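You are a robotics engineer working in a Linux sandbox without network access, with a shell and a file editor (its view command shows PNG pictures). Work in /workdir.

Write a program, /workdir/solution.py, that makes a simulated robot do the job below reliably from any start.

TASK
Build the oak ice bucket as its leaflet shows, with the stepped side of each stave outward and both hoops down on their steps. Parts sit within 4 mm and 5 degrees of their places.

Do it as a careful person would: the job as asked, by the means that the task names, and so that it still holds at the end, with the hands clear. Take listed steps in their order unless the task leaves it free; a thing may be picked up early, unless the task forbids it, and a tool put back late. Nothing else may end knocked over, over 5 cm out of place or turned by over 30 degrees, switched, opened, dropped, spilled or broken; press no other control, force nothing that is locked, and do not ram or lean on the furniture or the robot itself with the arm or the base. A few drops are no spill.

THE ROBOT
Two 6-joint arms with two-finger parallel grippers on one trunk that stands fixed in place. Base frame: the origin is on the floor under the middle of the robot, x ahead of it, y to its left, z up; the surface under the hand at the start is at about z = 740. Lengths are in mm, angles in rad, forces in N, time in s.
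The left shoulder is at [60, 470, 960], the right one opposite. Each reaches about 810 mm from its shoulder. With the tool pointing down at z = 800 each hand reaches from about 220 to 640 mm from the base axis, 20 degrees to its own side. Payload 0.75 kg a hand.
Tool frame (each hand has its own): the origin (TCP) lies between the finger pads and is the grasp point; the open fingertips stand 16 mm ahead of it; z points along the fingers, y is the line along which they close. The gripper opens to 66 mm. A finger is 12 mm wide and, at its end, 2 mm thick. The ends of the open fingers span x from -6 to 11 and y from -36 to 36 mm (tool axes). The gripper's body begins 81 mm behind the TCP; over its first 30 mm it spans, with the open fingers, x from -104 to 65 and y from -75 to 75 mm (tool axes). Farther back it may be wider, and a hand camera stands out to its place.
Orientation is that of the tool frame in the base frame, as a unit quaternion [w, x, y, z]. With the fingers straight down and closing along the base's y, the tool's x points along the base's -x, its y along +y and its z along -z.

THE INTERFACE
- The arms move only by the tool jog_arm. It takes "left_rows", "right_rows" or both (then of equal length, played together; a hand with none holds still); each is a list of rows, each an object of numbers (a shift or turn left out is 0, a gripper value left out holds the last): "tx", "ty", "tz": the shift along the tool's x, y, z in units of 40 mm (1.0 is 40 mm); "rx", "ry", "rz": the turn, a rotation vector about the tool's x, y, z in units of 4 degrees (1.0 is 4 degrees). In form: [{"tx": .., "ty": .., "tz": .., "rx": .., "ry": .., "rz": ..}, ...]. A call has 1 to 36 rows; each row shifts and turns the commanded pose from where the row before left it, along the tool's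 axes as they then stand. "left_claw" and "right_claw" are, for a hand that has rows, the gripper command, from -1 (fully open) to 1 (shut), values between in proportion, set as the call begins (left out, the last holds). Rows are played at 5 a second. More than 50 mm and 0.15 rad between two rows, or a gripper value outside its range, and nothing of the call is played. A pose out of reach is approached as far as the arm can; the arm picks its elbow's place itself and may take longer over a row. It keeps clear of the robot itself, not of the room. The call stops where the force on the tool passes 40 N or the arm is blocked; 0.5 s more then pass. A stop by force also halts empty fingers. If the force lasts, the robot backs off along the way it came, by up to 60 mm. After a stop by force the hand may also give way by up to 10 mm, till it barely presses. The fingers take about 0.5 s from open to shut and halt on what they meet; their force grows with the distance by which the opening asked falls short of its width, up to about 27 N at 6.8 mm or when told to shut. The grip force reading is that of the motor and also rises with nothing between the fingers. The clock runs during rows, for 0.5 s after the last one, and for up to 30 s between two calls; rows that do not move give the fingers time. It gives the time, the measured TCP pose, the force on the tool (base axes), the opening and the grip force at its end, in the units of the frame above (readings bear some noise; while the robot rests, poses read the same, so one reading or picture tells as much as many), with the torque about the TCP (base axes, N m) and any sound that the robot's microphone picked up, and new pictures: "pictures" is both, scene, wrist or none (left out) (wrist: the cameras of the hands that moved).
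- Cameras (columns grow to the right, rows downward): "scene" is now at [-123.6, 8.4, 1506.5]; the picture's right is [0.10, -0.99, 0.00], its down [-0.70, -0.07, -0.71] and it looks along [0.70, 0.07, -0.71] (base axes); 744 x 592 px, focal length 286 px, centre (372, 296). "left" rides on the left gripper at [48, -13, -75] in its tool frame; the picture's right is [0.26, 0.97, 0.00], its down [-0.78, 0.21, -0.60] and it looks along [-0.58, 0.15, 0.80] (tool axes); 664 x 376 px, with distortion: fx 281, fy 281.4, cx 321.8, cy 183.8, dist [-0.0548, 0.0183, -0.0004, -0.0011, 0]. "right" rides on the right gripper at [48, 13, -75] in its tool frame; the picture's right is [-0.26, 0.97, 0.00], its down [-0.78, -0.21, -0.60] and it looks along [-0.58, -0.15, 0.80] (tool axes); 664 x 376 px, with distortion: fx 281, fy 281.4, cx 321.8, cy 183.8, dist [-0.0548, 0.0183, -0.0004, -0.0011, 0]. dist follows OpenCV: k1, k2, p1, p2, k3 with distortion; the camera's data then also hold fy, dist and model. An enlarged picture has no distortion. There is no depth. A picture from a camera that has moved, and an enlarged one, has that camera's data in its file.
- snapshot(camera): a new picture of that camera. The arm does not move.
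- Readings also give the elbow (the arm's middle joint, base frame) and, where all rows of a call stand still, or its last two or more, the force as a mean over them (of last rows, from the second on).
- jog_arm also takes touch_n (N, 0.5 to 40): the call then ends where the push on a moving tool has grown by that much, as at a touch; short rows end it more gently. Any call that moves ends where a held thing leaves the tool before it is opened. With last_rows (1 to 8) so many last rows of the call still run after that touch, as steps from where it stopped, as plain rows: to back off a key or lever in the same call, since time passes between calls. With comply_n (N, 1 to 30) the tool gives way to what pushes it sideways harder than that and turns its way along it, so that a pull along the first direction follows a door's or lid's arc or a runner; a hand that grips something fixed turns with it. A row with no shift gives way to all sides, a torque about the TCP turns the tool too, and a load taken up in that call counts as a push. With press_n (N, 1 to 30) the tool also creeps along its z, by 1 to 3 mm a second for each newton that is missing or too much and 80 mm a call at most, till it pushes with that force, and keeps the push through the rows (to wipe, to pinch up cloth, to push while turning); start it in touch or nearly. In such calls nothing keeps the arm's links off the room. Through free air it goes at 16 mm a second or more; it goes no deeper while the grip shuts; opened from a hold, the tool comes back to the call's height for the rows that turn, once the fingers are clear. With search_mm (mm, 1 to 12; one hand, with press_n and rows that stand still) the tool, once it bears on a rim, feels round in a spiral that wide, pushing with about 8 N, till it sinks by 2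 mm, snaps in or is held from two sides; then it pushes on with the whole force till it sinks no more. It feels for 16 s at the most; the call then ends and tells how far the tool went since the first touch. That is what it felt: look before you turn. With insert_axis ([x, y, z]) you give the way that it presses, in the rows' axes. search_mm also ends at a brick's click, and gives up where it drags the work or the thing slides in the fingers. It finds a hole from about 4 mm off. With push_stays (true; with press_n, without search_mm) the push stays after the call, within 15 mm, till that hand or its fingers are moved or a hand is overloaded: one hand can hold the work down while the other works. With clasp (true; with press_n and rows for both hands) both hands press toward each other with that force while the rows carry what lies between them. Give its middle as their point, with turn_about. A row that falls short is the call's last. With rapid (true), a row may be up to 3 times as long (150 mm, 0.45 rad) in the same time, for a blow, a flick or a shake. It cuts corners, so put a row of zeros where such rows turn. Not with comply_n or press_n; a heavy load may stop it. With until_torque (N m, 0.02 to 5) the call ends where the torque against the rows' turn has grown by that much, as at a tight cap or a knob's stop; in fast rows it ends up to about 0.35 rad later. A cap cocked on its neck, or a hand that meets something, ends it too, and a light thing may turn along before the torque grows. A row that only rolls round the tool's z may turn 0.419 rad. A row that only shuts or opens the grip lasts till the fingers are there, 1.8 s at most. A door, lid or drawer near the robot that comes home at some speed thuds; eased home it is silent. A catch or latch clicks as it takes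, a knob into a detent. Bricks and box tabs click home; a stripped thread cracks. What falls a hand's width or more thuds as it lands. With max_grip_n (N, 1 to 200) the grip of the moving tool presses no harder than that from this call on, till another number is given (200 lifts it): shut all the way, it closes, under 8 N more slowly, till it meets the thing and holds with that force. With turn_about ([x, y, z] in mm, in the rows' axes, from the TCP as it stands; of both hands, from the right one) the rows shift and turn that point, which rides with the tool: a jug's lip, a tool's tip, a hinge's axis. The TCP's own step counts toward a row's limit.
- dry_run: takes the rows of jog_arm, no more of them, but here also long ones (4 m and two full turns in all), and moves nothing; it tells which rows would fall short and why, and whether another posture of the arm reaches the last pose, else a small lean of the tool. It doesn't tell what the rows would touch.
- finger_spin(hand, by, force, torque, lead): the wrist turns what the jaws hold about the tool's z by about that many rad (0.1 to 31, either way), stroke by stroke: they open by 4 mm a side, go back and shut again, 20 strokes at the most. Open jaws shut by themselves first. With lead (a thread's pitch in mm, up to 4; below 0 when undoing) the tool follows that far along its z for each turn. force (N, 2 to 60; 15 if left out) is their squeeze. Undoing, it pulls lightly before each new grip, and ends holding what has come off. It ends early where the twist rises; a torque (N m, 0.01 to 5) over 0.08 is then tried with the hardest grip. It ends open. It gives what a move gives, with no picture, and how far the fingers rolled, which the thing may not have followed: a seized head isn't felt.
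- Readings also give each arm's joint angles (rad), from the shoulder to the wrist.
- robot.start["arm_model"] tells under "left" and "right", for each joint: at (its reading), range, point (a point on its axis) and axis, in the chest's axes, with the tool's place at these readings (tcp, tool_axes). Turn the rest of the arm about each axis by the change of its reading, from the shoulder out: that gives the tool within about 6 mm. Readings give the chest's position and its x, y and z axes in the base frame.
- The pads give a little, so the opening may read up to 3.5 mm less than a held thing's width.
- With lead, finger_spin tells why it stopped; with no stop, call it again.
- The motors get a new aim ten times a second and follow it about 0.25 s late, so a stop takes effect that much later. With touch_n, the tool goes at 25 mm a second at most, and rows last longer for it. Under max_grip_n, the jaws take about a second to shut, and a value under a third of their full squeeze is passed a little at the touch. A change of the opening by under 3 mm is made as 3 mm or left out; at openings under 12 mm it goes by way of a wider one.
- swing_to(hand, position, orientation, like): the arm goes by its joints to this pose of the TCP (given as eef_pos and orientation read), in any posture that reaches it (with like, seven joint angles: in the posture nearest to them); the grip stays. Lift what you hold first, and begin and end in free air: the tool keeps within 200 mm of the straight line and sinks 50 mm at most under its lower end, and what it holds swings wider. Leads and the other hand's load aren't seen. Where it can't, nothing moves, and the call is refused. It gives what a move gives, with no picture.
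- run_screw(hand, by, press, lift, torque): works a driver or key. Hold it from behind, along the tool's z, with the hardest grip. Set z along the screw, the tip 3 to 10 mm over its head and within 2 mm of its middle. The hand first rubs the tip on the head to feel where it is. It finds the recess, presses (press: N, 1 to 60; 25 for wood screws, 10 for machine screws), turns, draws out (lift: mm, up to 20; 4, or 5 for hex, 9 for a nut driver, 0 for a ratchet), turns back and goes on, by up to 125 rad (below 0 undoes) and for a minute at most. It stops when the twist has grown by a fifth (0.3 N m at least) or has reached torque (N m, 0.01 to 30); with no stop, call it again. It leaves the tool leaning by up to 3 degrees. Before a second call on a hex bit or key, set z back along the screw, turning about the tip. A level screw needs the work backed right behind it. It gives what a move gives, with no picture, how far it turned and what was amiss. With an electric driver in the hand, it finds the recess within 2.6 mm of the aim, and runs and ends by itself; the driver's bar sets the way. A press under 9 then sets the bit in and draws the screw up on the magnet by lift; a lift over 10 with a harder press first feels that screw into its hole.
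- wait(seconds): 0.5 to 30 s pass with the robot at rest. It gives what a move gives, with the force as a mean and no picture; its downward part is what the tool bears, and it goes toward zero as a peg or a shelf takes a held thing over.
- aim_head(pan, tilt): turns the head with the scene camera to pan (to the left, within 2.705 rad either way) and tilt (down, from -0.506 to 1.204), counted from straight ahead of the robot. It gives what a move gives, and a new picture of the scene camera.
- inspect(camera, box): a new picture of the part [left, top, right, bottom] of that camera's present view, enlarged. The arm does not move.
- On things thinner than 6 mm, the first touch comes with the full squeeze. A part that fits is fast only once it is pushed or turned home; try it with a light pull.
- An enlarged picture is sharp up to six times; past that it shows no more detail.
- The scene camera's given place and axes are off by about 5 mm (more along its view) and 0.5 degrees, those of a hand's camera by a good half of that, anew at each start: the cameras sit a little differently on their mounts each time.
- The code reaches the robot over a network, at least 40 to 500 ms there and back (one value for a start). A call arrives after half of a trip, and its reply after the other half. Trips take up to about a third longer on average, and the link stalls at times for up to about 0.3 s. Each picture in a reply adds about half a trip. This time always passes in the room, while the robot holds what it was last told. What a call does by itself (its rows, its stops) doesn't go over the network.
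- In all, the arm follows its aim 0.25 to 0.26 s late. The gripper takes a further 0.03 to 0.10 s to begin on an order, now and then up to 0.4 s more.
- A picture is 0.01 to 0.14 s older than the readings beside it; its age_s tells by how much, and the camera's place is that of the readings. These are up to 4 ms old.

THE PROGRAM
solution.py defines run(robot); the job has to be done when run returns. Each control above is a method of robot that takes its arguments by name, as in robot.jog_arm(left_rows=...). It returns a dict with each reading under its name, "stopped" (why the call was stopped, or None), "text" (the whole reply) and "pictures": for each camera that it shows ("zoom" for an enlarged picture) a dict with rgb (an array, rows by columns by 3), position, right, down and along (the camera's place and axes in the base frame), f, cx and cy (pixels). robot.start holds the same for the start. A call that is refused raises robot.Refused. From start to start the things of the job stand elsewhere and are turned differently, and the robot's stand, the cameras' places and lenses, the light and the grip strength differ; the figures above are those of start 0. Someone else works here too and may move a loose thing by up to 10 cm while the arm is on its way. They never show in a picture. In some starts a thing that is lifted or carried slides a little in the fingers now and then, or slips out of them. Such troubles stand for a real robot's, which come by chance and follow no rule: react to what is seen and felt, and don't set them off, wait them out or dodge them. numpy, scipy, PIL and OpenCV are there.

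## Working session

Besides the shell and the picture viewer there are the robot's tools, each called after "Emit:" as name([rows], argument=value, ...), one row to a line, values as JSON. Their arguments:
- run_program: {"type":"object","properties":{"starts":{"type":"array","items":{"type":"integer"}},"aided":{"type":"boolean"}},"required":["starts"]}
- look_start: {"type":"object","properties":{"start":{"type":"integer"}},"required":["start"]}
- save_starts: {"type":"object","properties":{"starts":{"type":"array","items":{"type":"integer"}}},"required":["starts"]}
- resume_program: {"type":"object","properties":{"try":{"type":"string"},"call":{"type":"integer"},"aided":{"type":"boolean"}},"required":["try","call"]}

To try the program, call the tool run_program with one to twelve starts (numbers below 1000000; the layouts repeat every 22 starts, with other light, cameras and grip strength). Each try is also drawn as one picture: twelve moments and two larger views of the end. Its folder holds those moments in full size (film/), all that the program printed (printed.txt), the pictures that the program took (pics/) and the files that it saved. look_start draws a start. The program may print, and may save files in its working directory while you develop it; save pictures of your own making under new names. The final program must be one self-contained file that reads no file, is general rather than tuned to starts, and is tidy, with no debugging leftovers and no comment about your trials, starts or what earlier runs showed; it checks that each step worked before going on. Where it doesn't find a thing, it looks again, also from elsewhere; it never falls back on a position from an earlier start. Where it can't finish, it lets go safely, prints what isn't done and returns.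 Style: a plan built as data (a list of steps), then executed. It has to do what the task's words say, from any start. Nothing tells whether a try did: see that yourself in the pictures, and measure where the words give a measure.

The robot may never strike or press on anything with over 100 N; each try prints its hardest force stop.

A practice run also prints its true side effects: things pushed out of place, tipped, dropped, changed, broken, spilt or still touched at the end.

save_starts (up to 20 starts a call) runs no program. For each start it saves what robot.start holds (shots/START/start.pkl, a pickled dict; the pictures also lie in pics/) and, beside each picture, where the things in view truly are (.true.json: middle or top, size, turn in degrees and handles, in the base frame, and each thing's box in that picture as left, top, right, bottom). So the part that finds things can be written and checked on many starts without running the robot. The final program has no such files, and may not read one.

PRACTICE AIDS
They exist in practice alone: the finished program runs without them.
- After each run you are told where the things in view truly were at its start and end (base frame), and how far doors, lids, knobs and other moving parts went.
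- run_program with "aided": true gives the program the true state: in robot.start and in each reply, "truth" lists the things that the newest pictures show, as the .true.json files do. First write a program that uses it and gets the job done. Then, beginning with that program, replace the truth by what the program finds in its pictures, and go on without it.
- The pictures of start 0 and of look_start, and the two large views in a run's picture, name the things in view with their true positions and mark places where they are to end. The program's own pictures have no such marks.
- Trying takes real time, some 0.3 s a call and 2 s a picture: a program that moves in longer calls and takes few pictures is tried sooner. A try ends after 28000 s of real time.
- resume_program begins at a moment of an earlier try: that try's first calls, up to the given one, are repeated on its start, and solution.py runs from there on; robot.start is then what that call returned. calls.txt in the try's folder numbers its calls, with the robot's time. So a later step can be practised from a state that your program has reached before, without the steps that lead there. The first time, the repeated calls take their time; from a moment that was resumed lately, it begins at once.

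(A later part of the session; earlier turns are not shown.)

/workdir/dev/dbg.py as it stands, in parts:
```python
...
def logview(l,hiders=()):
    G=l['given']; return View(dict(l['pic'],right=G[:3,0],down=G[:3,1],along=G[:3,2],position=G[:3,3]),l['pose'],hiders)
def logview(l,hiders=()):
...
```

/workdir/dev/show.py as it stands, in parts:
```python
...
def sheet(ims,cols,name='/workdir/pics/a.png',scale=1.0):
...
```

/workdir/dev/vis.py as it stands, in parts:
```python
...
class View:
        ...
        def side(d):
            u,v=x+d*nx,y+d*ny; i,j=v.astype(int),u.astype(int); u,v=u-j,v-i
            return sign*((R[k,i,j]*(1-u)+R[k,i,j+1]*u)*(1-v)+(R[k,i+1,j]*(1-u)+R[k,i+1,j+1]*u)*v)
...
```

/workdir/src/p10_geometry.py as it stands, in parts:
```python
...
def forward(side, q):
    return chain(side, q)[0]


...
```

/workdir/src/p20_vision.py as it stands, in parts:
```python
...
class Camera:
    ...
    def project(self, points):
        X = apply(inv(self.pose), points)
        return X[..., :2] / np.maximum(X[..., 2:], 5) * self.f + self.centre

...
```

Emit:
run_program(starts=[0,1,2,3,5,6,7,10,16,18], aided=true)

```text
start 0: the program ran to its end; ended at 206 s after 105 calls; force stops 1, the hardest at 40 N; side effects: none; picture: runs/015_start0/film.png
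truly, at the start (base frame, mm): bucket bottom middle [526.0, 29.0, 753.0], turned -96.0 degrees; oak stave middle [479.0, 325.0, 771.0], turned 98.0 degrees; oak stave middle [553.0, 405.0, 760.0], turned -53.0 degrees; oak stave middle [482.0, 243.0, 812.0], turned -90.0 degrees; oak stave middle [482.0, 192.0, 812.0], turned -90.0 degrees; oak stave middle [611.0, 456.0, 746.0], turned 112.0 degrees; oak stave middle [609.0, 392.0, 762.0], turned -36.0 degrees; oak stave middle [356.0, 330.0, 747.0], turned 152.0 degrees; oak stave middle [379.0, 274.0, 751.0], turned -160.0 degrees; oak stave middle [633.0, 348.0, 812.0], turned -90.0 degrees; oak stave middle [454.0, 288.0, 762.0], turned -86.0 degrees; oak stave middle [632.0, 244.0, 812.0], turned -90.0 degrees; oak stave middle [650.0, 97.0, 747.0], turned -149.0 degrees; black hoop middle [608.0, -189.0, 757.0], turned -91.0 degrees; brass hoop middle [452.0, -347.0, 757.0], turned -91.0 degrees; steel liner middle [614.0, -354.0, 802.0], turned -91.0 degrees
truly, at the end (base frame, mm): bucket bottom middle [469.0, 55.0, 753.0], turned -96.0 degrees; oak stave middle [479.0, 325.0, 771.0], turned 98.0 degrees; oak stave middle [553.0, 405.0, 760.0], turned -53.0 degrees; oak stave middle [482.0, 243.0, 812.0], turned -90.0 degrees; oak stave middle [482.0, 192.0, 812.0], turned -90.0 degrees; oak stave middle [611.0, 456.0, 746.0], turned 112.0 degrees; oak stave middle [609.0, 392.0, 762.0], turned -36.0 degrees; oak stave middle [356.0, 330.0, 747.0], turned 152.0 degrees; oak stave middle [379.0, 274.0, 751.0], turned -160.0 degrees; oak stave middle [633.0, 348.0, 812.0], turned -90.0 degrees; oak stave middle [454.0, 288.0, 762.0], turned -86.0 degrees; oak stave middle [632.0, 244.0, 812.0], turned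 -90.0 degrees; oak stave middle [650.0, 97.0, 747.0], turned -149.0 degrees; black hoop middle [608.0, -189.0, 757.0], turned -91.0 degrees; brass hoop middle [452.0, -347.0, 757.0], turned -91.0 degrees; steel liner middle [614.0, -354.0, 802.0], turned -91.0 degrees
cal 14 2.3 [533.3  32.8 765.7] yaw -6 tilt 0 ny -0.00 t=131 cpu 11
drag left 0.47 8.0 [-81.31  15.     0.  ]
err [-1.6  2.1 -1.3  0.5  0.6 -0.2] 15.6
seen [-0.7 -0.6 -1.7 -2.   0.9 -0.2] 74
None err [ 2.9 -1.1  7.1 -0.5 -0.6  0.2] [0.7 0.2 9.2]
grip 8.0 [-2.9  3.   8.6]
None [15.   3.6  5.8 -1.3 -1.6  0.7] [ 16.7 -13.7  -4.1] 8.0
None [21.6  9.   5.9 -1.  -1.5  1.7] [ 16.4 -11.3  -3.8] 8.4
None [24.6 10.3  4.8 -1.1 -1.7  2.2] [15.3 -6.5 -3.9] 8.0
after [476.1  59.5 766.1] yaw -6 tilt 0 ny -0.00 1375

start 1: the program ran to its end; ended at 203 s after 102 calls; force stops 0; side effects: none; picture: runs/015_start1/film.png
truly, at the start (base frame, mm): bucket bottom middle [555.0, 77.0, 753.0], turned -80.0 degrees; oak stave middle [452.0, 347.0, 768.0], turned -143.0 degrees; oak stave middle [544.0, 420.0, 753.0], turned -178.0 degrees; oak stave middle [391.0, 274.0, 760.0], turned 96.0 degrees; oak stave middle [505.0, 421.0, 768.0], turned 120.0 degrees; oak stave middle [376.0, 417.0, 752.0], turned 147.0 degrees; oak stave middle [304.0, 482.0, 747.0], turned 93.0 degrees; oak stave middle [489.0, 287.0, 770.0], turned 176.0 degrees; oak stave middle [577.0, 242.0, 768.0], turned -102.0 degrees; oak stave middle [695.0, 407.0, 756.0], turned -97.0 degrees; oak stave middle [582.0, 347.0, 812.0], turned -89.0 degrees; oak stave middle [595.0, 307.0, 769.0], turned 78.0 degrees; oak stave middle [528.0, 321.0, 770.0], turned 25.0 degrees; black hoop middle [599.0, -120.0, 757.0],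 turned -173.0 degrees; brass hoop middle [365.0, -289.0, 757.0], turned 81.0 degrees; steel liner middle [596.0, -304.0, 802.0], turned -90.0 degrees
truly, at the end (base frame, mm): bucket bottom middle [390.0, 111.0, 753.0], turned -76.0 degrees; oak stave middle [452.0, 347.0, 768.0], turned -143.0 degrees; oak stave middle [544.0, 420.0, 753.0], turned -178.0 degrees; oak stave middle [391.0, 274.0, 760.0], turned 96.0 degrees; oak stave middle [505.0, 421.0, 768.0], turned 120.0 degrees; oak stave middle [376.0, 417.0, 752.0], turned 147.0 degrees; oak stave middle [304.0, 482.0, 747.0], turned 93.0 degrees; oak stave middle [489.0, 287.0, 770.0], turned 176.0 degrees; oak stave middle [577.0, 242.0, 768.0], turned -102.0 degrees; oak stave middle [695.0, 407.0, 756.0], turned -97.0 degrees; oak stave middle [582.0, 347.0, 812.0], turned -89.0 degrees; oak stave middle [595.0, 307.0, 769.0], turned 78.0 degrees; oak stave middle [528.0, 321.0, 770.0], turned 25.0 degrees; black hoop middle [599.0, -120.0, 757.0], turned -173.0 degrees; brass hoop middle [365.0, -289.0, 757.0], turned 81.0 degrees; steel liner middle [596.0, -304.0, 802.0], turned -90.0 degrees
cal 15 1.7 [556.3  76.8 765.6] yaw 10 tilt 0 ny 0.00 t=126 cpu 11
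drag left 0.44 0.0 [-191.34   15.      0.  ]
err [-2.   1.7 -0.9  0.5  0.3 -0. ] 16.2
seen [-0.5 -0.1  1.  -0.7  0.3  0.4] 125
None err [-0.4  0.4 -0.9  0.2  0.3  0.1] [-7.4  5.1  2.5]
grip 8.0 [-1.1  1.1  4.2]
None [19.  12.2  1.3 -0.  -1.   2.2] [16.2 -9.  -6. ] 8.0
None [25.7 13.9  2.9 -0.2 -1.1  3.3] [13.6 -5.  -5. ] 8.0
None [25.6 11.3  2.1 -0.1 -0.9  3.9] [11.4 -2.4 -3. ] 8.0
after [392.2 111.4 764.9] yaw 14 tilt 0 ny -0.00 1227

start 2: the program ran to its end; ended at 207 s after 103 calls; force stops 0; side effects: none; picture: runs/015_start2/film.png
truly, at the start (base frame, mm): bucket bottom middle [439.0, 112.0, 753.0], turned 51.0 degrees; oak stave middle [555.0, 502.0, 756.0], turned -81.0 degrees; oak stave middle [307.0, 225.0, 756.0], turned 139.0 degrees; oak stave middle [635.0, 252.0, 767.0], turned 87.0 degrees; oak stave middle [460.0, 431.0, 775.0], turned -110.0 degrees; oak stave middle [451.0, 376.0, 771.0], turned -62.0 degrees; oak stave middle [332.0, 341.0, 748.0], turned 178.0 degrees; oak stave middle [469.0, 304.0, 773.0], turned 95.0 degrees; oak stave middle [555.0, 303.0, 771.0], turned -101.0 degrees; oak stave middle [345.0, 400.0, 765.0], turned 88.0 degrees; oak stave middle [533.0, 396.0, 812.0], turned -90.0 degrees; oak stave middle [533.0, 345.0, 812.0], turned -89.0 degrees; oak stave middle [333.0, 484.0, 746.0], turned 165.0 degrees; black hoop middle [537.0, -90.0, 757.0], turned -90.0 degrees; brass hoop middle [327.0, -257.0, 757.0], turned -172.0 degrees; steel liner middle [545.0, -255.0, 802.0], turned -90.0 degrees
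truly, at the end (base frame, mm): bucket bottom middle [347.0, 136.0, 753.0], turned 53.0 degrees; oak stave middle [555.0, 502.0, 756.0], turned -81.0 degrees; oak stave middle [307.0, 225.0, 756.0], turned 139.0 degrees; oak stave middle [635.0, 252.0, 767.0], turned 87.0 degrees; oak stave middle [460.0, 431.0, 775.0], turned -110.0 degrees; oak stave middle [451.0, 376.0, 771.0], turned -62.0 degrees; oak stave middle [332.0, 341.0, 748.0], turned 178.0 degrees; oak stave middle [469.0, 304.0, 773.0], turned 95.0 degrees; oak stave middle [555.0, 303.0, 771.0], turned -101.0 degrees; oak stave middle [345.0, 400.0, 765.0], turned 88.0 degrees; oak stave middle [533.0, 396.0, 812.0], turned -90.0 degrees; oak stave middle [533.0, 345.0, 812.0], turned -89.0 degrees; oak stave middle [333.0, 484.0, 746.0], turned 165.0 degrees; black hoop middle [537.0, -90.0, 757.0], turned -90.0 degrees; brass hoop middle [327.0, -257.0, 757.0], turned -172.0 degrees; steel liner middle [545.0, -255.0, 802.0], turned -90.0 degrees
cal 16 2.6 [436.9 115.3 765.8] yaw -8 tilt 0 ny -0.00 t=136 cpu 11
drag left 0.0 0.0 [-109.92   15.      0.  ]
err [1.1 1.  0.2 0.1 0.  0.2] 16.0
seen [-0.3  0.4 -0.2 -0.   0.2  0.1] 125
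None err [-0.2 -1.   0.9 -0.1 -0.2  0.1] [ 0.4 -1.8  5.1]
grip 7.8 [ 2.8 -2.6  8.6]
None [11.1  5.   1.6 -0.6 -1.1  0.6] [13.9 -8.9 -7.2] 8.0
None [15.2  6.1  2.7 -0.7 -1.1  1.5] [12.8 -6.7 -5.5] 8.0
None [18.   4.8  4.3 -1.2 -1.3  2.1] [11.7 -2.5 -4.1] 7.8
after [345.2 138.4 765.8] yaw -6 tilt 0 ny -0.00 1298

start 3: the program ran to its end; ended at 186 s after 104 calls; force stops 0; side effects: none; picture: runs/015_start3/film.png
truly, at the start (base frame, mm): bucket bottom middle [520.0, -19.0, 753.0], turned -8.0 degrees; oak stave middle [336.0, 327.0, 750.0], turned 142.0 degrees; oak stave middle [460.0, 373.0, 747.0], turned -59.0 degrees; oak stave middle [464.0, 181.0, 779.0], turned -88.0 degrees; oak stave middle [277.0, 199.0, 746.0], turned -108.0 degrees; oak stave middle [458.0, 298.0, 812.0], turned -91.0 degrees; oak stave middle [526.0, 114.0, 769.0], turned 170.0 degrees; oak stave middle [402.0, 45.0, 746.0], turned 24.0 degrees; oak stave middle [420.0, 311.0, 760.0], turned 7.0 degrees; oak stave middle [502.0, 309.0, 752.0], turned -3.0 degrees; oak stave middle [532.0, 194.0, 779.0], turned -112.0 degrees; oak stave middle [343.0, 217.0, 757.0], turned 30.0 degrees; oak stave middle [448.0, 155.0, 771.0], turned 89.0 degrees; black hoop middle [548.0, -243.0, 757.0], turned -92.0 degrees; brass hoop middle [390.0, -398.0, 757.0], turned -92.0 degrees; steel liner middle [551.0, -408.0, 802.0], turned -92.0 degrees
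truly, at the end (base frame, mm): bucket bottom middle [418.0, -28.0, 753.0], turned -12.0 degrees; oak stave middle [335.0, 327.0, 749.0], turned 142.0 degrees; oak stave middle [460.0, 373.0, 747.0], turned -59.0 degrees; oak stave middle [464.0, 181.0, 779.0], turned -88.0 degrees; oak stave middle [277.0, 199.0, 746.0], turned -108.0 degrees; oak stave middle [458.0, 298.0, 812.0], turned -91.0 degrees; oak stave middle [526.0, 112.0, 767.0], turned 168.0 degrees; oak stave middle [362.0, 59.0, 746.0], turned -31.0 degrees; oak stave middle [420.0, 311.0, 760.0], turned 7.0 degrees; oak stave middle [502.0, 309.0, 752.0], turned -3.0 degrees; oak stave middle [532.0, 194.0, 779.0], turned -112.0 degrees; oak stave middle [343.0, 217.0, 757.0], turned 30.0 degrees; oak stave middle [448.0, 155.0, 771.0], turned 89.0 degrees; black hoop middle [548.0, -243.0, 757.0], turned -92.0 degrees; brass hoop middle [390.0, -398.0, 757.0], turned -92.0 degrees; steel liner middle [551.0, -408.0, 802.0], turned -92.0 degrees
cal 14 2.4 [519.7 -22.1 766.3] yaw -8 tilt 0 ny 0.00 t=119 cpu 11
drag right 0.58 -8.0 [-129.7   15.     0. ]
err [ 0.3  0.2  1.2  0.3 -0.2  0.1] 15.9
seen [-0.1 -0.1 -2.7 -6.8  2.7  0. ] 117
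None err [-0.7  0.4  1.6  0.3 -0.1 -0.1] [2.4 3.2 3.7]
grip 7.9 [-7.4 -8.2  4.3]
None [ 21.7 -14.2   1.6  -0.2  -1.   -1.3] [18.5 13.  -5.1] 8.1
None [ 28.6 -19.7   1.5  -0.6  -1.   -2.9] [14.6  7.5 -5.7] 8.1
None [ 36.3 -21.6   1.3  -0.5  -1.3  -4.2] [13.2  3.2 -5.3] 8.1
after [416.1 -30.5 767.2] yaw -12 tilt 0 ny 0.00 1388

start 5: the program ran to its end; ended at 189 s after 105 calls; force stops 0; side effects: none; picture: runs/015_start5/film.png
truly, at the start (base frame, mm): bucket bottom middle [564.0, 45.0, 753.0], turned -111.0 degrees; oak stave middle [433.0, 348.0, 812.0], turned -92.0 degrees; oak stave middle [514.0, 328.0, 772.0], turned -78.0 degrees; oak stave middle [426.0, 187.0, 771.0], turned 89.0 degrees; oak stave middle [599.0, 385.0, 757.0], turned 84.0 degrees; oak stave middle [416.0, 432.0, 746.0], turned -134.0 degrees; oak stave middle [465.0, 278.0, 774.0], turned 3.0 degrees; oak stave middle [665.0, 296.0, 746.0], turned 34.0 degrees; oak stave middle [322.0, 214.0, 746.0], turned -80.0 degrees; oak stave middle [412.0, 329.0, 765.0], turned -179.0 degrees; oak stave middle [647.0, 428.0, 747.0], turned -77.0 degrees; oak stave middle [358.0, 344.0, 756.0], turned 23.0 degrees; oak stave middle [526.0, 261.0, 768.0], turned -142.0 degrees; black hoop middle [581.0, -155.0, 757.0], turned -90.0 degrees; brass hoop middle [426.0, -314.0, 757.0], turned -90.0 degrees; steel liner middle [588.0, -320.0, 802.0], turned -90.0 degrees
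truly, at the end (base frame, mm): bucket bottom middle [456.0, 83.0, 753.0], turned -106.0 degrees; oak stave middle [433.0, 348.0, 812.0], turned -92.0 degrees; oak stave middle [514.0, 328.0, 772.0], turned -78.0 degrees; oak stave middle [426.0, 187.0, 771.0], turned 89.0 degrees; oak stave middle [599.0, 385.0, 757.0], turned 84.0 degrees; oak stave middle [416.0, 432.0, 746.0], turned -134.0 degrees; oak stave middle [465.0, 278.0, 774.0], turned 3.0 degrees; oak stave middle [665.0, 296.0, 746.0], turned 34.0 degrees; oak stave middle [322.0, 214.0, 746.0], turned -80.0 degrees; oak stave middle [412.0, 329.0, 765.0], turned -179.0 degrees; oak stave middle [647.0, 428.0, 747.0], turned -77.0 degrees; oak stave middle [358.0, 344.0, 756.0], turned 23.0 degrees; oak stave middle [526.0, 261.0, 768.0], turned -142.0 degrees; black hoop middle [581.0, -155.0, 757.0], turned -90.0 degrees; brass hoop middle [426.0, -314.0, 757.0], turned -90.0 degrees; steel liner middle [588.0, -320.0, 802.0], turned -90.0 degrees
cal 14 1.7 [563.1  44.4 766.1] yaw 8 tilt 0 ny 0.00 t=122 cpu 11
drag left 1.04 8.0 [-137.08   15.      0.  ]
err [-0.2 -1.1  1.3 -0.2 -0.3 -0.4] 16.1
seen [-0.2  0.1 -3.   7.5 -1.  -0. ] 133
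None err [ 1.  -0.1  3.2 -0.2 -0.3  0. ] [ 1.3 -1.   4.8]
grip 7.8 [-10.5   7.3   3.7]
None [15.7 10.7  3.  -0.7 -0.9  2.4] [ 19.5 -11.3  -5.6] 7.8
None [22.3 15.4  4.  -0.7 -0.9  3.6] [17.  -8.5 -4. ] 7.8
None [28.7 17.2  5.6 -0.8 -1.2  4.8] [16.5 -4.6 -2.5] 7.8
after [454.9  83.6 767. ] yaw 13 tilt 0 ny 0.00 1298

start 6: the program ran to its end; ended at 199 s after 104 calls; force stops 1, the hardest at 40 N; side effects: none; picture: runs/015_start6/film.png
truly, at the start (base frame, mm): bucket bottom middle [552.0, 23.0, 753.0], turned 114.0 degrees; oak stave middle [401.0, 285.0, 761.0], turned 51.0 degrees; oak stave middle [467.0, 449.0, 746.0], turned 178.0 degrees; oak stave middle [500.0, 294.0, 768.0], turned 137.0 degrees; oak stave middle [334.0, 428.0, 746.0], turned -126.0 degrees; oak stave middle [310.0, 245.0, 746.0], turned -70.0 degrees; oak stave middle [500.0, 400.0, 758.0], turned 149.0 degrees; oak stave middle [508.0, 244.0, 812.0], turned -90.0 degrees; oak stave middle [561.0, 360.0, 804.0], turned 76.0 degrees; oak stave middle [585.0, 348.0, 812.0], turned -90.0 degrees; oak stave middle [623.0, 243.0, 761.0], turned 121.0 degrees; oak stave middle [355.0, 210.0, 753.0], turned -140.0 degrees; oak stave middle [652.0, 101.0, 746.0], turned 18.0 degrees; black hoop middle [587.0, -190.0, 757.0], turned -90.0 degrees; brass hoop middle [433.0, -350.0, 757.0], turned -90.0 degrees; steel liner middle [595.0, -355.0, 802.0], turned -90.0 degrees
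truly, at the end (base frame, mm): bucket bottom middle [460.0, 56.0, 753.0], turned 117.0 degrees; oak stave middle [401.0, 285.0, 761.0], turned 51.0 degrees; oak stave middle [467.0, 449.0, 746.0], turned 178.0 degrees; oak stave middle [500.0, 294.0, 768.0], turned 137.0 degrees; oak stave middle [334.0, 428.0, 746.0], turned -126.0 degrees; oak stave middle [310.0, 245.0, 746.0], turned -70.0 degrees; oak stave middle [500.0, 400.0, 758.0], turned 149.0 degrees; oak stave middle [508.0, 244.0, 812.0], turned -90.0 degrees; oak stave middle [561.0, 360.0, 804.0], turned 76.0 degrees; oak stave middle [585.0, 348.0, 812.0], turned -90.0 degrees; oak stave middle [623.0, 243.0, 761.0], turned 121.0 degrees; oak stave middle [355.0, 210.0, 753.0], turned -140.0 degrees; oak stave middle [652.0, 101.0, 746.0], turned 18.0 degrees; black hoop middle [587.0, -190.0, 757.0], turned -90.0 degrees; brass hoop middle [433.0, -350.0, 757.0], turned -90.0 degrees; steel liner middle [595.0, -355.0, 802.0], turned -90.0 degrees
cal 16 2.5 [555.2  22.1 765.9] yaw -6 tilt 0 ny -0.00 t=126 cpu 11
drag left 1.11 16.0 [-122.25   15.      0.  ]
err [ 0.4 -0.8  0.8 -0.3 -0.2 -0. ] 15.8
seen [-0.6  0.5 -0.8  2.   0.3  0.5] 141
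None err [ 0.1  0.2  1.9  0.3  0.2 -0.3] [-8.1  6.7  7. ]
grip 8.0 [-9.7  7.8  6. ]
None [17.7 10.   2.9 -0.3 -1.1  0.9] [ 17.8 -11.3  -4.4] 8.2
None [24.7 14.3  4.1 -0.2 -1.   2.7] [15.7 -8.3 -5. ] 8.0
None [30.6 15.5  4.9 -0.3 -0.9  3.8] [15.1 -4.9 -4.1] 8.0
after [463.3  55.8 765.6] yaw -3 tilt 0 ny -0.00 1204

start 7: the program ran to its end; ended at 184 s after 104 calls; force stops 1, the hardest at 40 N; side effects: none; picture: runs/015_start7/film.png
truly, at the start (base frame, mm): bucket bottom middle [520.0, 15.0, 753.0], turned -87.0 degrees; oak stave middle [402.0, 374.0, 762.0], turned 80.0 degrees; oak stave middle [433.0, 296.0, 812.0], turned -90.0 degrees; oak stave middle [443.0, 134.0, 747.0], turned -100.0 degrees; oak stave middle [322.0, 290.0, 746.0], turned -91.0 degrees; oak stave middle [507.0, 349.0, 812.0], turned -90.0 degrees; oak stave middle [556.0, 150.0, 751.0], turned 10.0 degrees; oak stave middle [520.0, 295.0, 771.0], turned -126.0 degrees; oak stave middle [611.0, 267.0, 768.0], turned -63.0 degrees; oak stave middle [542.0, 444.0, 747.0], turned 26.0 degrees; oak stave middle [583.0, 296.0, 812.0], turned -90.0 degrees; oak stave middle [458.0, 351.0, 764.0], turned 174.0 degrees; oak stave middle [674.0, 153.0, 751.0], turned -103.0 degrees; black hoop middle [589.0, -189.0, 757.0], turned -93.0 degrees; brass hoop middle [426.0, -341.0, 757.0], turned -93.0 degrees; steel liner middle [578.0, -370.0, 802.0], turned -4.0 degrees
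truly, at the end (base frame, mm): bucket bottom middle [449.0, 46.0, 753.0], turned -84.0 degrees; oak stave middle [402.0, 374.0, 762.0], turned 80.0 degrees; oak stave middle [433.0, 296.0, 812.0], turned -90.0 degrees; oak stave middle [438.0, 140.0, 748.0], turned -94.0 degrees; oak stave middle [322.0, 290.0, 746.0], turned -91.0 degrees; oak stave middle [507.0, 349.0, 812.0], turned -90.0 degrees; oak stave middle [556.0, 150.0, 751.0], turned 10.0 degrees; oak stave middle [520.0, 295.0, 771.0], turned -126.0 degrees; oak stave middle [611.0, 267.0, 768.0], turned -63.0 degrees; oak stave middle [542.0, 444.0, 747.0], turned 26.0 degrees; oak stave middle [583.0, 296.0, 812.0], turned -90.0 degrees; oak stave middle [458.0, 351.0, 764.0], turned 174.0 degrees; oak stave middle [674.0, 153.0, 751.0], turned -103.0 degrees; black hoop middle [589.0, -189.0, 757.0], turned -93.0 degrees; brass hoop middle [426.0, -341.0, 757.0], turned -93.0 degrees; steel liner middle [578.0, -370.0, 802.0], turned -4.0 degrees
cal 15 1.5 [524.8  10.8 766.2] yaw 3 tilt 0 ny 0.00 t=116 cpu 11
drag left 0.94 16.0 [-98.78  15.     0.  ]
err [ 0.2  0.3  0.2 -0.  -0.2 -0.1] 16.0
seen [-0.1  0.3 -0.3 -0.7 -0.1 -0. ] 159
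None err [-0.8 -0.1  1.9 -0.1  0.2  0.2] [-8.3  7.6  6.6]
grip 7.9 [-0.4  0.9  5.5]
None [15.9  7.6  2.9 -0.7 -1.1  1.2] [ 14.7 -12.5  -6. ] 8.2
None [23.7 12.   3.3 -0.7 -1.4  2.2] [15.9 -8.6 -5.7] 8.2
None [28.5 14.2  2.8 -0.5 -0.9  3. ] [14.7 -7.3 -5.5] 8.0
after [453.8  42.2 766.2] yaw 6 tilt 0 ny 0.00 1153

start 10: the program ran to its end; ended at 208 s after 105 calls; force stops 0; side effects: none; picture: runs/015_start10/film.png
truly, at the start (base frame, mm): bucket bottom middle [551.0, 31.0, 753.0], turned -80.0 degrees; oak stave middle [465.0, 427.0, 752.0], turned -31.0 degrees; oak stave middle [479.0, 295.0, 812.0], turned -88.0 degrees; oak stave middle [580.0, 208.0, 780.0], turned -84.0 degrees; oak stave middle [484.0, 191.0, 812.0], turned -87.0 degrees; oak stave middle [557.0, 246.0, 768.0], turned 101.0 degrees; oak stave middle [552.0, 487.0, 747.0], turned 25.0 degrees; oak stave middle [556.0, 291.0, 771.0], turned 91.0 degrees; oak stave middle [650.0, 201.0, 768.0], turned 86.0 degrees; oak stave middle [691.0, 114.0, 746.0], turned 37.0 degrees; oak stave middle [433.0, 208.0, 748.0], turned 178.0 degrees; oak stave middle [647.0, 426.0, 747.0], turned -110.0 degrees; oak stave middle [519.0, 181.0, 766.0], turned -162.0 degrees; black hoop middle [629.0, -183.0, 757.0], turned -91.0 degrees; brass hoop middle [471.0, -339.0, 757.0], turned -91.0 degrees; steel liner middle [633.0, -349.0, 802.0], turned -91.0 degrees
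truly, at the end (base frame, mm): bucket bottom middle [498.0, 57.0, 753.0], turned -79.0 degrees; oak stave middle [465.0, 435.0, 751.0], turned -37.0 degrees; oak stave middle [463.0, 301.0, 812.0], turned -95.0 degrees; oak stave middle [553.0, 204.0, 780.0], turned -93.0 degrees; oak stave middle [454.0, 197.0, 812.0], turned -95.0 degrees; oak stave middle [536.0, 243.0, 768.0], turned 95.0 degrees; oak stave middle [552.0, 487.0, 747.0], turned 25.0 degrees; oak stave middle [539.0, 287.0, 771.0], turned 84.0 degrees; oak stave middle [621.0, 189.0, 768.0], turned 82.0 degrees; oak stave middle [686.0, 111.0, 746.0], turned 47.0 degrees; oak stave middle [406.0, 220.0, 748.0], turned 175.0 degrees; oak stave middle [647.0, 426.0, 747.0], turned -110.0 degrees; oak stave middle [487.0, 191.0, 768.0], turned -166.0 degrees; black hoop middle [629.0, -183.0, 757.0], turned -91.0 degrees; brass hoop middle [471.0, -339.0, 757.0], turned -91.0 degrees; steel liner middle [633.0, -349.0, 802.0], turned -91.0 degrees
cal 16 2.3 [547.7  33.6 766.4] yaw 10 tilt 0 ny 0.00 t=137 cpu 11
drag left 0.72 8.0 [-76.66  15.     0.  ]
err [-1.3  1.5 -0.   0.2  0.3 -0.1] 15.6
seen [ 0.  -0.4 -0.9  2.7  0.4  0.1] 141
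None err [ 1.7  0.1  3.2 -0.2 -0.2  0.2] [-1.1  0.7  6.1]
grip 8.1 [ 3.7 -2.3  9.8]
None [11.9  5.1  2.8 -0.5 -1.1  0.7] [ 17.1 -11.2  -5. ] 8.1
None [16.8  9.5  3.6 -0.6 -1.4  0.7] [ 17.9 -12.   -3.7] 8.1
None [24.2 11.3  5.5 -0.7 -1.9  0.9] [17.9 -9.5 -3.7] 8.1
after [494.8  59.6 765.9] yaw 11 tilt 0 ny 0.00 1191

start 16: the program ran to its end; ended at 180 s after 103 calls; force stops 1, the hardest at 40 N; side effects: none; picture: runs/015_start16/film.png
truly, at the start (base frame, mm): bucket bottom middle [590.0, -92.0, 753.0], turned -124.0 degrees; oak stave middle [376.0, 258.0, 747.0], turned -15.0 degrees; oak stave middle [473.0, 283.0, 752.0], turned -4.0 degrees; oak stave middle [618.0, 203.0, 766.0], turned -120.0 degrees; oak stave middle [464.0, 318.0, 760.0], turned -91.0 degrees; oak stave middle [336.0, 120.0, 747.0], turned 136.0 degrees; oak stave middle [514.0, 83.0, 771.0], turned -87.0 degrees; oak stave middle [632.0, 36.0, 747.0], turned -78.0 degrees; oak stave middle [535.0, 139.0, 771.0], turned -85.0 degrees; oak stave middle [583.0, 260.0, 812.0], turned -91.0 degrees; oak stave middle [411.0, 234.0, 770.0], turned 89.0 degrees; oak stave middle [548.0, 216.0, 755.0], turned 6.0 degrees; oak stave middle [611.0, 358.0, 746.0], turned 164.0 degrees; black hoop middle [587.0, -290.0, 757.0], turned -90.0 degrees; brass hoop middle [366.0, -455.0, 757.0], turned -81.0 degrees; steel liner middle [555.0, -462.0, 802.0], turned 15.0 degrees
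truly, at the end (base frame, mm): bucket bottom middle [388.0, -93.0, 753.0], turned -130.0 degrees; oak stave middle [376.0, 258.0, 747.0], turned -15.0 degrees; oak stave middle [473.0, 283.0, 752.0], turned -4.0 degrees; oak stave middle [618.0, 203.0, 766.0], turned -120.0 degrees; oak stave middle [464.0, 318.0, 760.0], turned -91.0 degrees; oak stave middle [336.0, 120.0, 747.0], turned 136.0 degrees; oak stave middle [514.0, 83.0, 771.0], turned -87.0 degrees; oak stave middle [632.0, 36.0, 747.0], turned -78.0 degrees; oak stave middle [535.0, 139.0, 771.0], turned -85.0 degrees; oak stave middle [583.0, 260.0, 812.0], turned -91.0 degrees; oak stave middle [411.0, 234.0, 770.0], turned 89.0 degrees; oak stave middle [548.0, 216.0, 755.0], turned 6.0 degrees; oak stave middle [611.0, 358.0, 746.0], turned 164.0 degrees; black hoop middle [587.0, -290.0, 757.0], turned -90.0 degrees; brass hoop middle [366.0, -455.0, 757.0], turned -81.0 degrees; steel liner middle [555.0, -462.0, 802.0], turned 15.0 degrees
cal 15 1.1 [591.7 -89.  766.3] yaw -4 tilt 0 ny 0.00 t=112 cpu 11
drag right 0.74 -8.0 [-225.67   15.      0.  ]
err [ 1.  -0.6  1.4  0.1 -0.   0.3] 16.3
seen [-0.2 -0.8  0.5  0.5  0.1 -0.1] 179
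None err [ 0.9 -0.6  2.6  0.2 -0.2 -0.2] [3.2 2.6 6.2]
grip 7.9 [-1.1 -1.4  4.9]
None [ 21.6 -18.7   1.8   0.2  -1.4  -2.7] [17.3  6.  -4.8] 7.9
None [ 29.  -21.8   3.9   0.5  -1.4  -4.3] [12.9  0.3 -1.5] 7.9
None [ 33.1 -18.6   3.5   0.4  -1.6  -4.8] [12.9  1.3 -2.6] 7.9
after [389.2 -91.3 766. ] yaw -9 tilt 0 ny 0.00 1278

start 18: the program ran to its end; ended at 192 s after 104 calls; force stops 0; side effects: none; picture: runs/015_start18/film.png
truly, at the start (base frame, mm): bucket bottom middle [524.0, -18.0, 753.0], turned 110.0 degrees; oak stave middle [432.0, 358.0, 746.0], turned -173.0 degrees; oak stave middle [489.0, 435.0, 746.0], turned -153.0 degrees; oak stave middle [376.0, 223.0, 747.0], turned 85.0 degrees; oak stave middle [363.0, 173.0, 746.0], turned -97.0 degrees; oak stave middle [566.0, 286.0, 771.0], turned 26.0 degrees; oak stave middle [523.0, 269.0, 754.0], turned 179.0 degrees; oak stave middle [618.0, 300.0, 809.0], turned -70.0 degrees; oak stave middle [614.0, 375.0, 746.0], turned 142.0 degrees; oak stave middle [641.0, 285.0, 812.0], turned -93.0 degrees; oak stave middle [672.0, 174.0, 765.0], turned -94.0 degrees; oak stave middle [445.0, 173.0, 755.0], turned -11.0 degrees; oak stave middle [575.0, 147.0, 771.0], turned -102.0 degrees; black hoop middle [614.0, -223.0, 757.0], turned -91.0 degrees; brass hoop middle [458.0, -382.0, 757.0], turned -91.0 degrees; steel liner middle [620.0, -388.0, 802.0], turned -91.0 degrees
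truly, at the end (base frame, mm): bucket bottom middle [488.0, -25.0, 753.0], turned 110.0 degrees; oak stave middle [432.0, 358.0, 746.0], turned -173.0 degrees; oak stave middle [489.0, 435.0, 746.0], turned -153.0 degrees; oak stave middle [376.0, 223.0, 747.0], turned 85.0 degrees; oak stave middle [363.0, 173.0, 746.0], turned -97.0 degrees; oak stave middle [566.0, 286.0, 771.0], turned 26.0 degrees; oak stave middle [523.0, 269.0, 754.0], turned 179.0 degrees; oak stave middle [618.0, 300.0, 809.0], turned -70.0 degrees; oak stave middle [614.0, 375.0, 746.0], turned 142.0 degrees; oak stave middle [641.0, 285.0, 812.0], turned -93.0 degrees; oak stave middle [672.0, 174.0, 765.0], turned -94.0 degrees; oak stave middle [445.0, 173.0, 755.0], turned -11.0 degrees; oak stave middle [575.0, 147.0, 771.0], turned -102.0 degrees; black hoop middle [614.0, -223.0, 757.0], turned -91.0 degrees; brass hoop middle [458.0, -382.0, 757.0], turned -91.0 degrees; steel liner middle [620.0, -388.0, 802.0], turned -91.0 degrees
cal 14 2.3 [527.6 -19.8 766.1] yaw -10 tilt 0 ny 0.00 t=123 cpu 11
drag right 0.79 -16.0 [-69.64  15.     0.  ]
err [-0.1 -0.1 -0.3 -0.   0.1  0.2] 15.7
seen [ 0.3  1.2 -1.8 -2.6  1.4  0.8] 93
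None err [ 0.3  1.3  4.9  0.2 -0.2 -0.1] [-5.6 -5.4  5.7]
grip 8.0 [-10.6 -10.7   6.2]
None [17.7 -7.7  3.7  0.7 -1.1 -1.6] [16.5 14.1 -5.4] 8.2
None [ 27.1 -15.7   4.    0.   -1.3  -2.2] [18.1 11.2 -4.2] 8.3
None [ 33.9 -21.1   3.2  -0.2  -1.5  -3. ] [16.   7.4 -3.4] 8.3
after [491.3 -27.  766.4] yaw -10 tilt 0 ny -0.00 1260
```

```bash
cd /workdir/dev; cat > /tmp/l.py <<'E'
import sys; sys.path.insert(0,'/workdir/dev')
from exp import *
for s in (0,6,7,16,10):
    L,M,X=pickle.load(open(f'/workdir/runs/015_start{s}/log.pkl','rb'))
    for i,m in enumerate(M):
        if m['stop']:
            print(s,i,len(M),m['c'],m['t'],m['stop'][:200])
            for k in (i-2,i-1,i,i+1):
                a='right' if s==16 else 'left'; print('   ',M[k]['c'],forward(SIDE[a],M[k][a][1]+M[k][a][6])[:3,3],M[k][a][4])
E
python /tmp/l.py; ls /workdir/runs/015_start16/film
```

```text
0 66 71 jog_arm 194.9 stopped in row 2 (left hand): the force on the tool passed its limit at 40 N (the readings are from after the stop); the commanded pose is now the measured one
    jog_arm [405.89  69.57 776.09] [15.3  -6.5  -3.9  -0.02 -0.01 -0.07]
    jog_arm [406.18  69.13 775.95] [-5.1   4.4  -8.8  -0.17 -0.05 -0.05]
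    jog_arm [405.87  68.99 776.89] [-2.    1.4  -0.3  -0.11 -0.19  0.02]
    jog_arm [411.62  65.98 807.45] [ 0.2  -0.3  -5.7  -0.23 -0.16  0.06]
6 65 70 jog_arm 188.6 stopped in row 1 (left hand): the force on the tool passed its limit at 40 N (the readings are from after the stop); the commanded pose is now the measured one
    jog_arm [393.02  66.13 776.63] [15.1  -4.9  -4.1   0.03 -0.05  0.08]
    jog_arm [393.36  66.85 776.28] [-3.5   2.5  -6.3   0.04  0.07 -0.06]
    jog_arm [393.29  66.36 777.3 ] [ 1.8  -0.9  -0.3   0.09  0.15 -0.01]
    jog_arm [397.83  65.24 805.71] [ 1.   -1.2  -5.4  -0.19 -0.16  0.08]
7 65 70 jog_arm 173.1 stopped in row 1 (left hand): the force on the tool passed its limit at 40 N (the readings are from after the stop); the commanded pose is now the measured one
    jog_arm [383.15  42.99 774.38] [14.7  -7.3  -5.5   0.09  0.07 -0.15]
    jog_arm [383.13  42.22 774.26] [-3.9   2.5  -6.4  -0.15  0.02 -0.05]
    jog_arm [381.12  40.92 775.23] [-3.7   4.2   0.9  -0.09 -0.16  0.02]
    jog_arm [386.75  39.57 804.78] [ 1.8  -2.4  -5.2  -0.19 -0.14  0.05]
16 64 69 jog_arm 170.0 stopped in row 1 (right hand): the force on the tool passed its limit at 40 N (the readings are from after the stop); the commanded pose is now the measured one
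    jog_arm [327.75 -92.34 777.03] [12.9   1.3  -2.6   0.02  0.01 -0.11]
    jog_arm [319.1  -86.76 777.62] [ 2.4   9.1  -1.8  -0.11  0.37 -0.07]
    jog_arm [318.89 -87.66 777.97] [ 0.7  -0.1  -0.2  -0.06 -0.01  0.07]
    jog_arm [321.7  -87.14 804.52] [ 0.6  -1.   -6.3   0.22 -0.11 -0.03]
00_0s.png
01_7s.png
02_19s.png
03_43s.png
04_54s.png
05_68s.png
06_85s.png
07_105s.png
08_117s.png
09_147s.png
10_167s.png
11_180s.png
```

View /workdir/runs/015_start16/film.png

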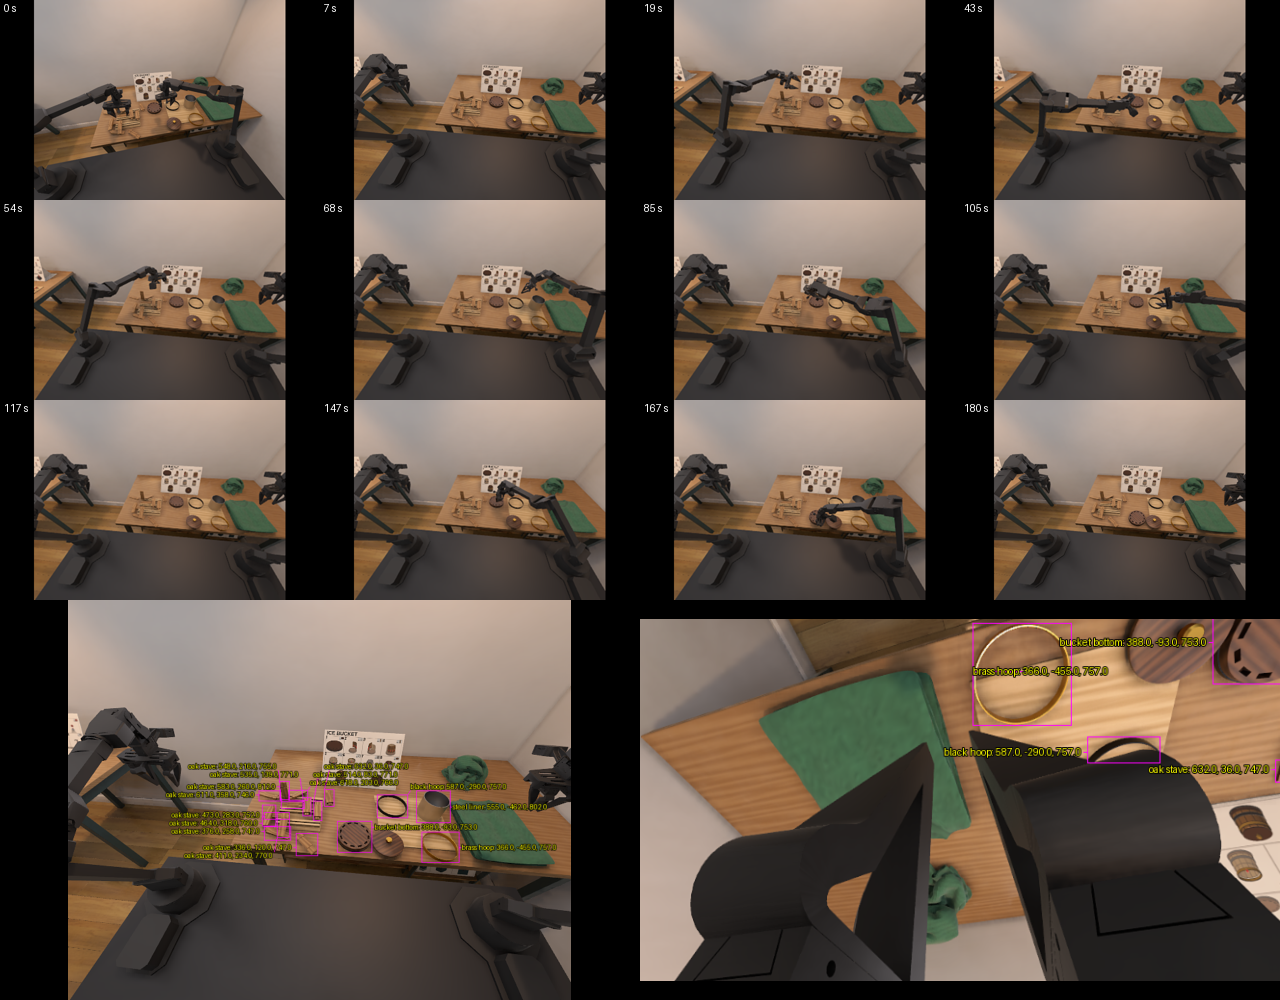

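```bash
cd /workdir/dev
cat > /tmp/l.py <<'E'
import sys; sys.path.insert(0,'/workdir/dev')
from exp import *
ims=[]
for s in (3,10):
    L,M,X=pickle.load(open(f'/workdir/runs/015_start{s}/log.pkl','rb'))
    for l in L:
        if l['tag'] in('wrist',): ims.append(cv2.imdecode(l['pic']['jpg'],1))
    print([(l['tag'],int(l['pic']['f'])) for l in L])
sheet([ims[i] for i in (0,3,1,4,2,5)],2)
E
python /tmp/l.py
```

```text
[('scene', 1088), ('tile', 1533), ('tile', 1579), ('tile', 1694), ('tile', 1694), ('tray', 1019), ('item', 1688), ('item', 1694), ('item', 1694), ('wrist', 495), ('wrist', 448), ('wrist', 496), ('rtray', 433), ('drag', 382), ('drag', 321)]
[('scene', 1361), ('tile', 1982), ('tile', 2007), ('tile', 2007), ('tile', 2014), ('tray', 1049), ('item', 2007), ('item', 2007), ('item', 2014), ('wrist', 475), ('wrist', 448), ('wrist', 491), ('rtray', 434), ('drag', 383), ('drag', 392)]
```

View /workdir/pics/a.png

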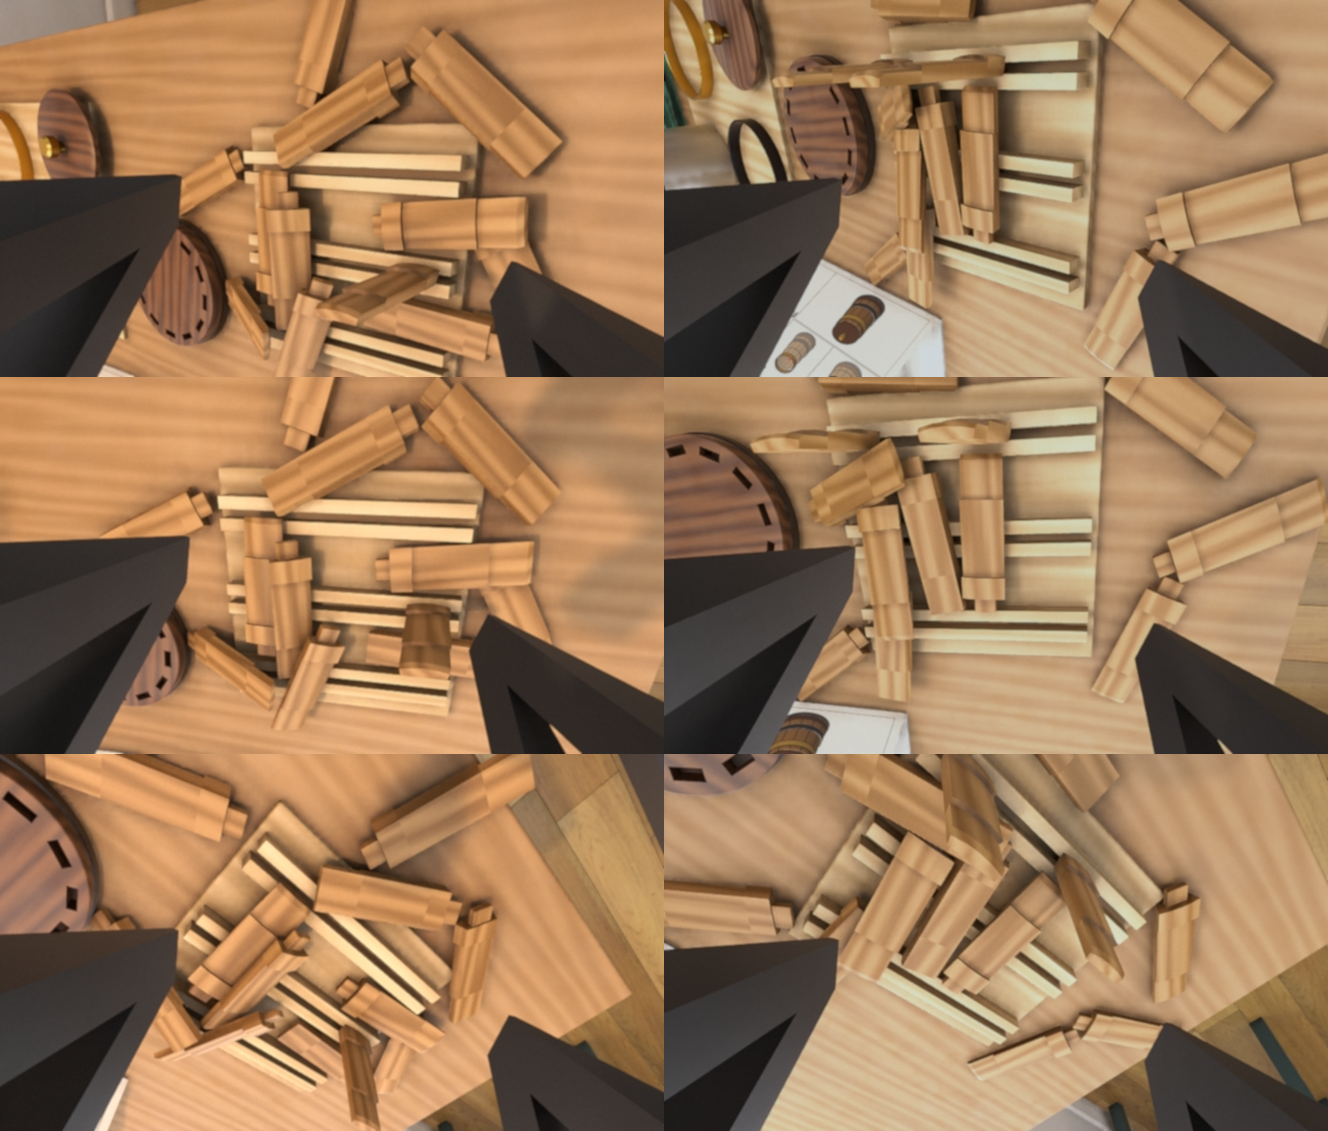

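```bash
cd /workdir/dev; cat > /tmp/l.py <<'E'
import sys; sys.path.insert(0,'/workdir/dev')
from exp import *
ims=[]
for s,c in ((18,(565,260)),(16,(510,180))):
    L,M,X=pickle.load(open(f'/workdir/runs/015_start{s}/log.pkl','rb'))
    l=[l for l in L if l['tag']=='wrist'][1]; v=logview(l)
    for z in (750,764):
        ys,xs=np.meshgrid(np.arange(c[1]+150,c[1]-150,-.5),np.arange(c[0]+150,c[0]-150,-.5))
        uv=np.float32(v.project(np.stack([xs,ys,np.full(xs.shape,z)],-1))); im=cv2.remap(v.rgb,uv[...,0],uv[...,1],cv2.INTER_CUBIC); ims.append(im)
sheet(ims,2)
E
python /tmp/l.py
```

```text
(no output)
```

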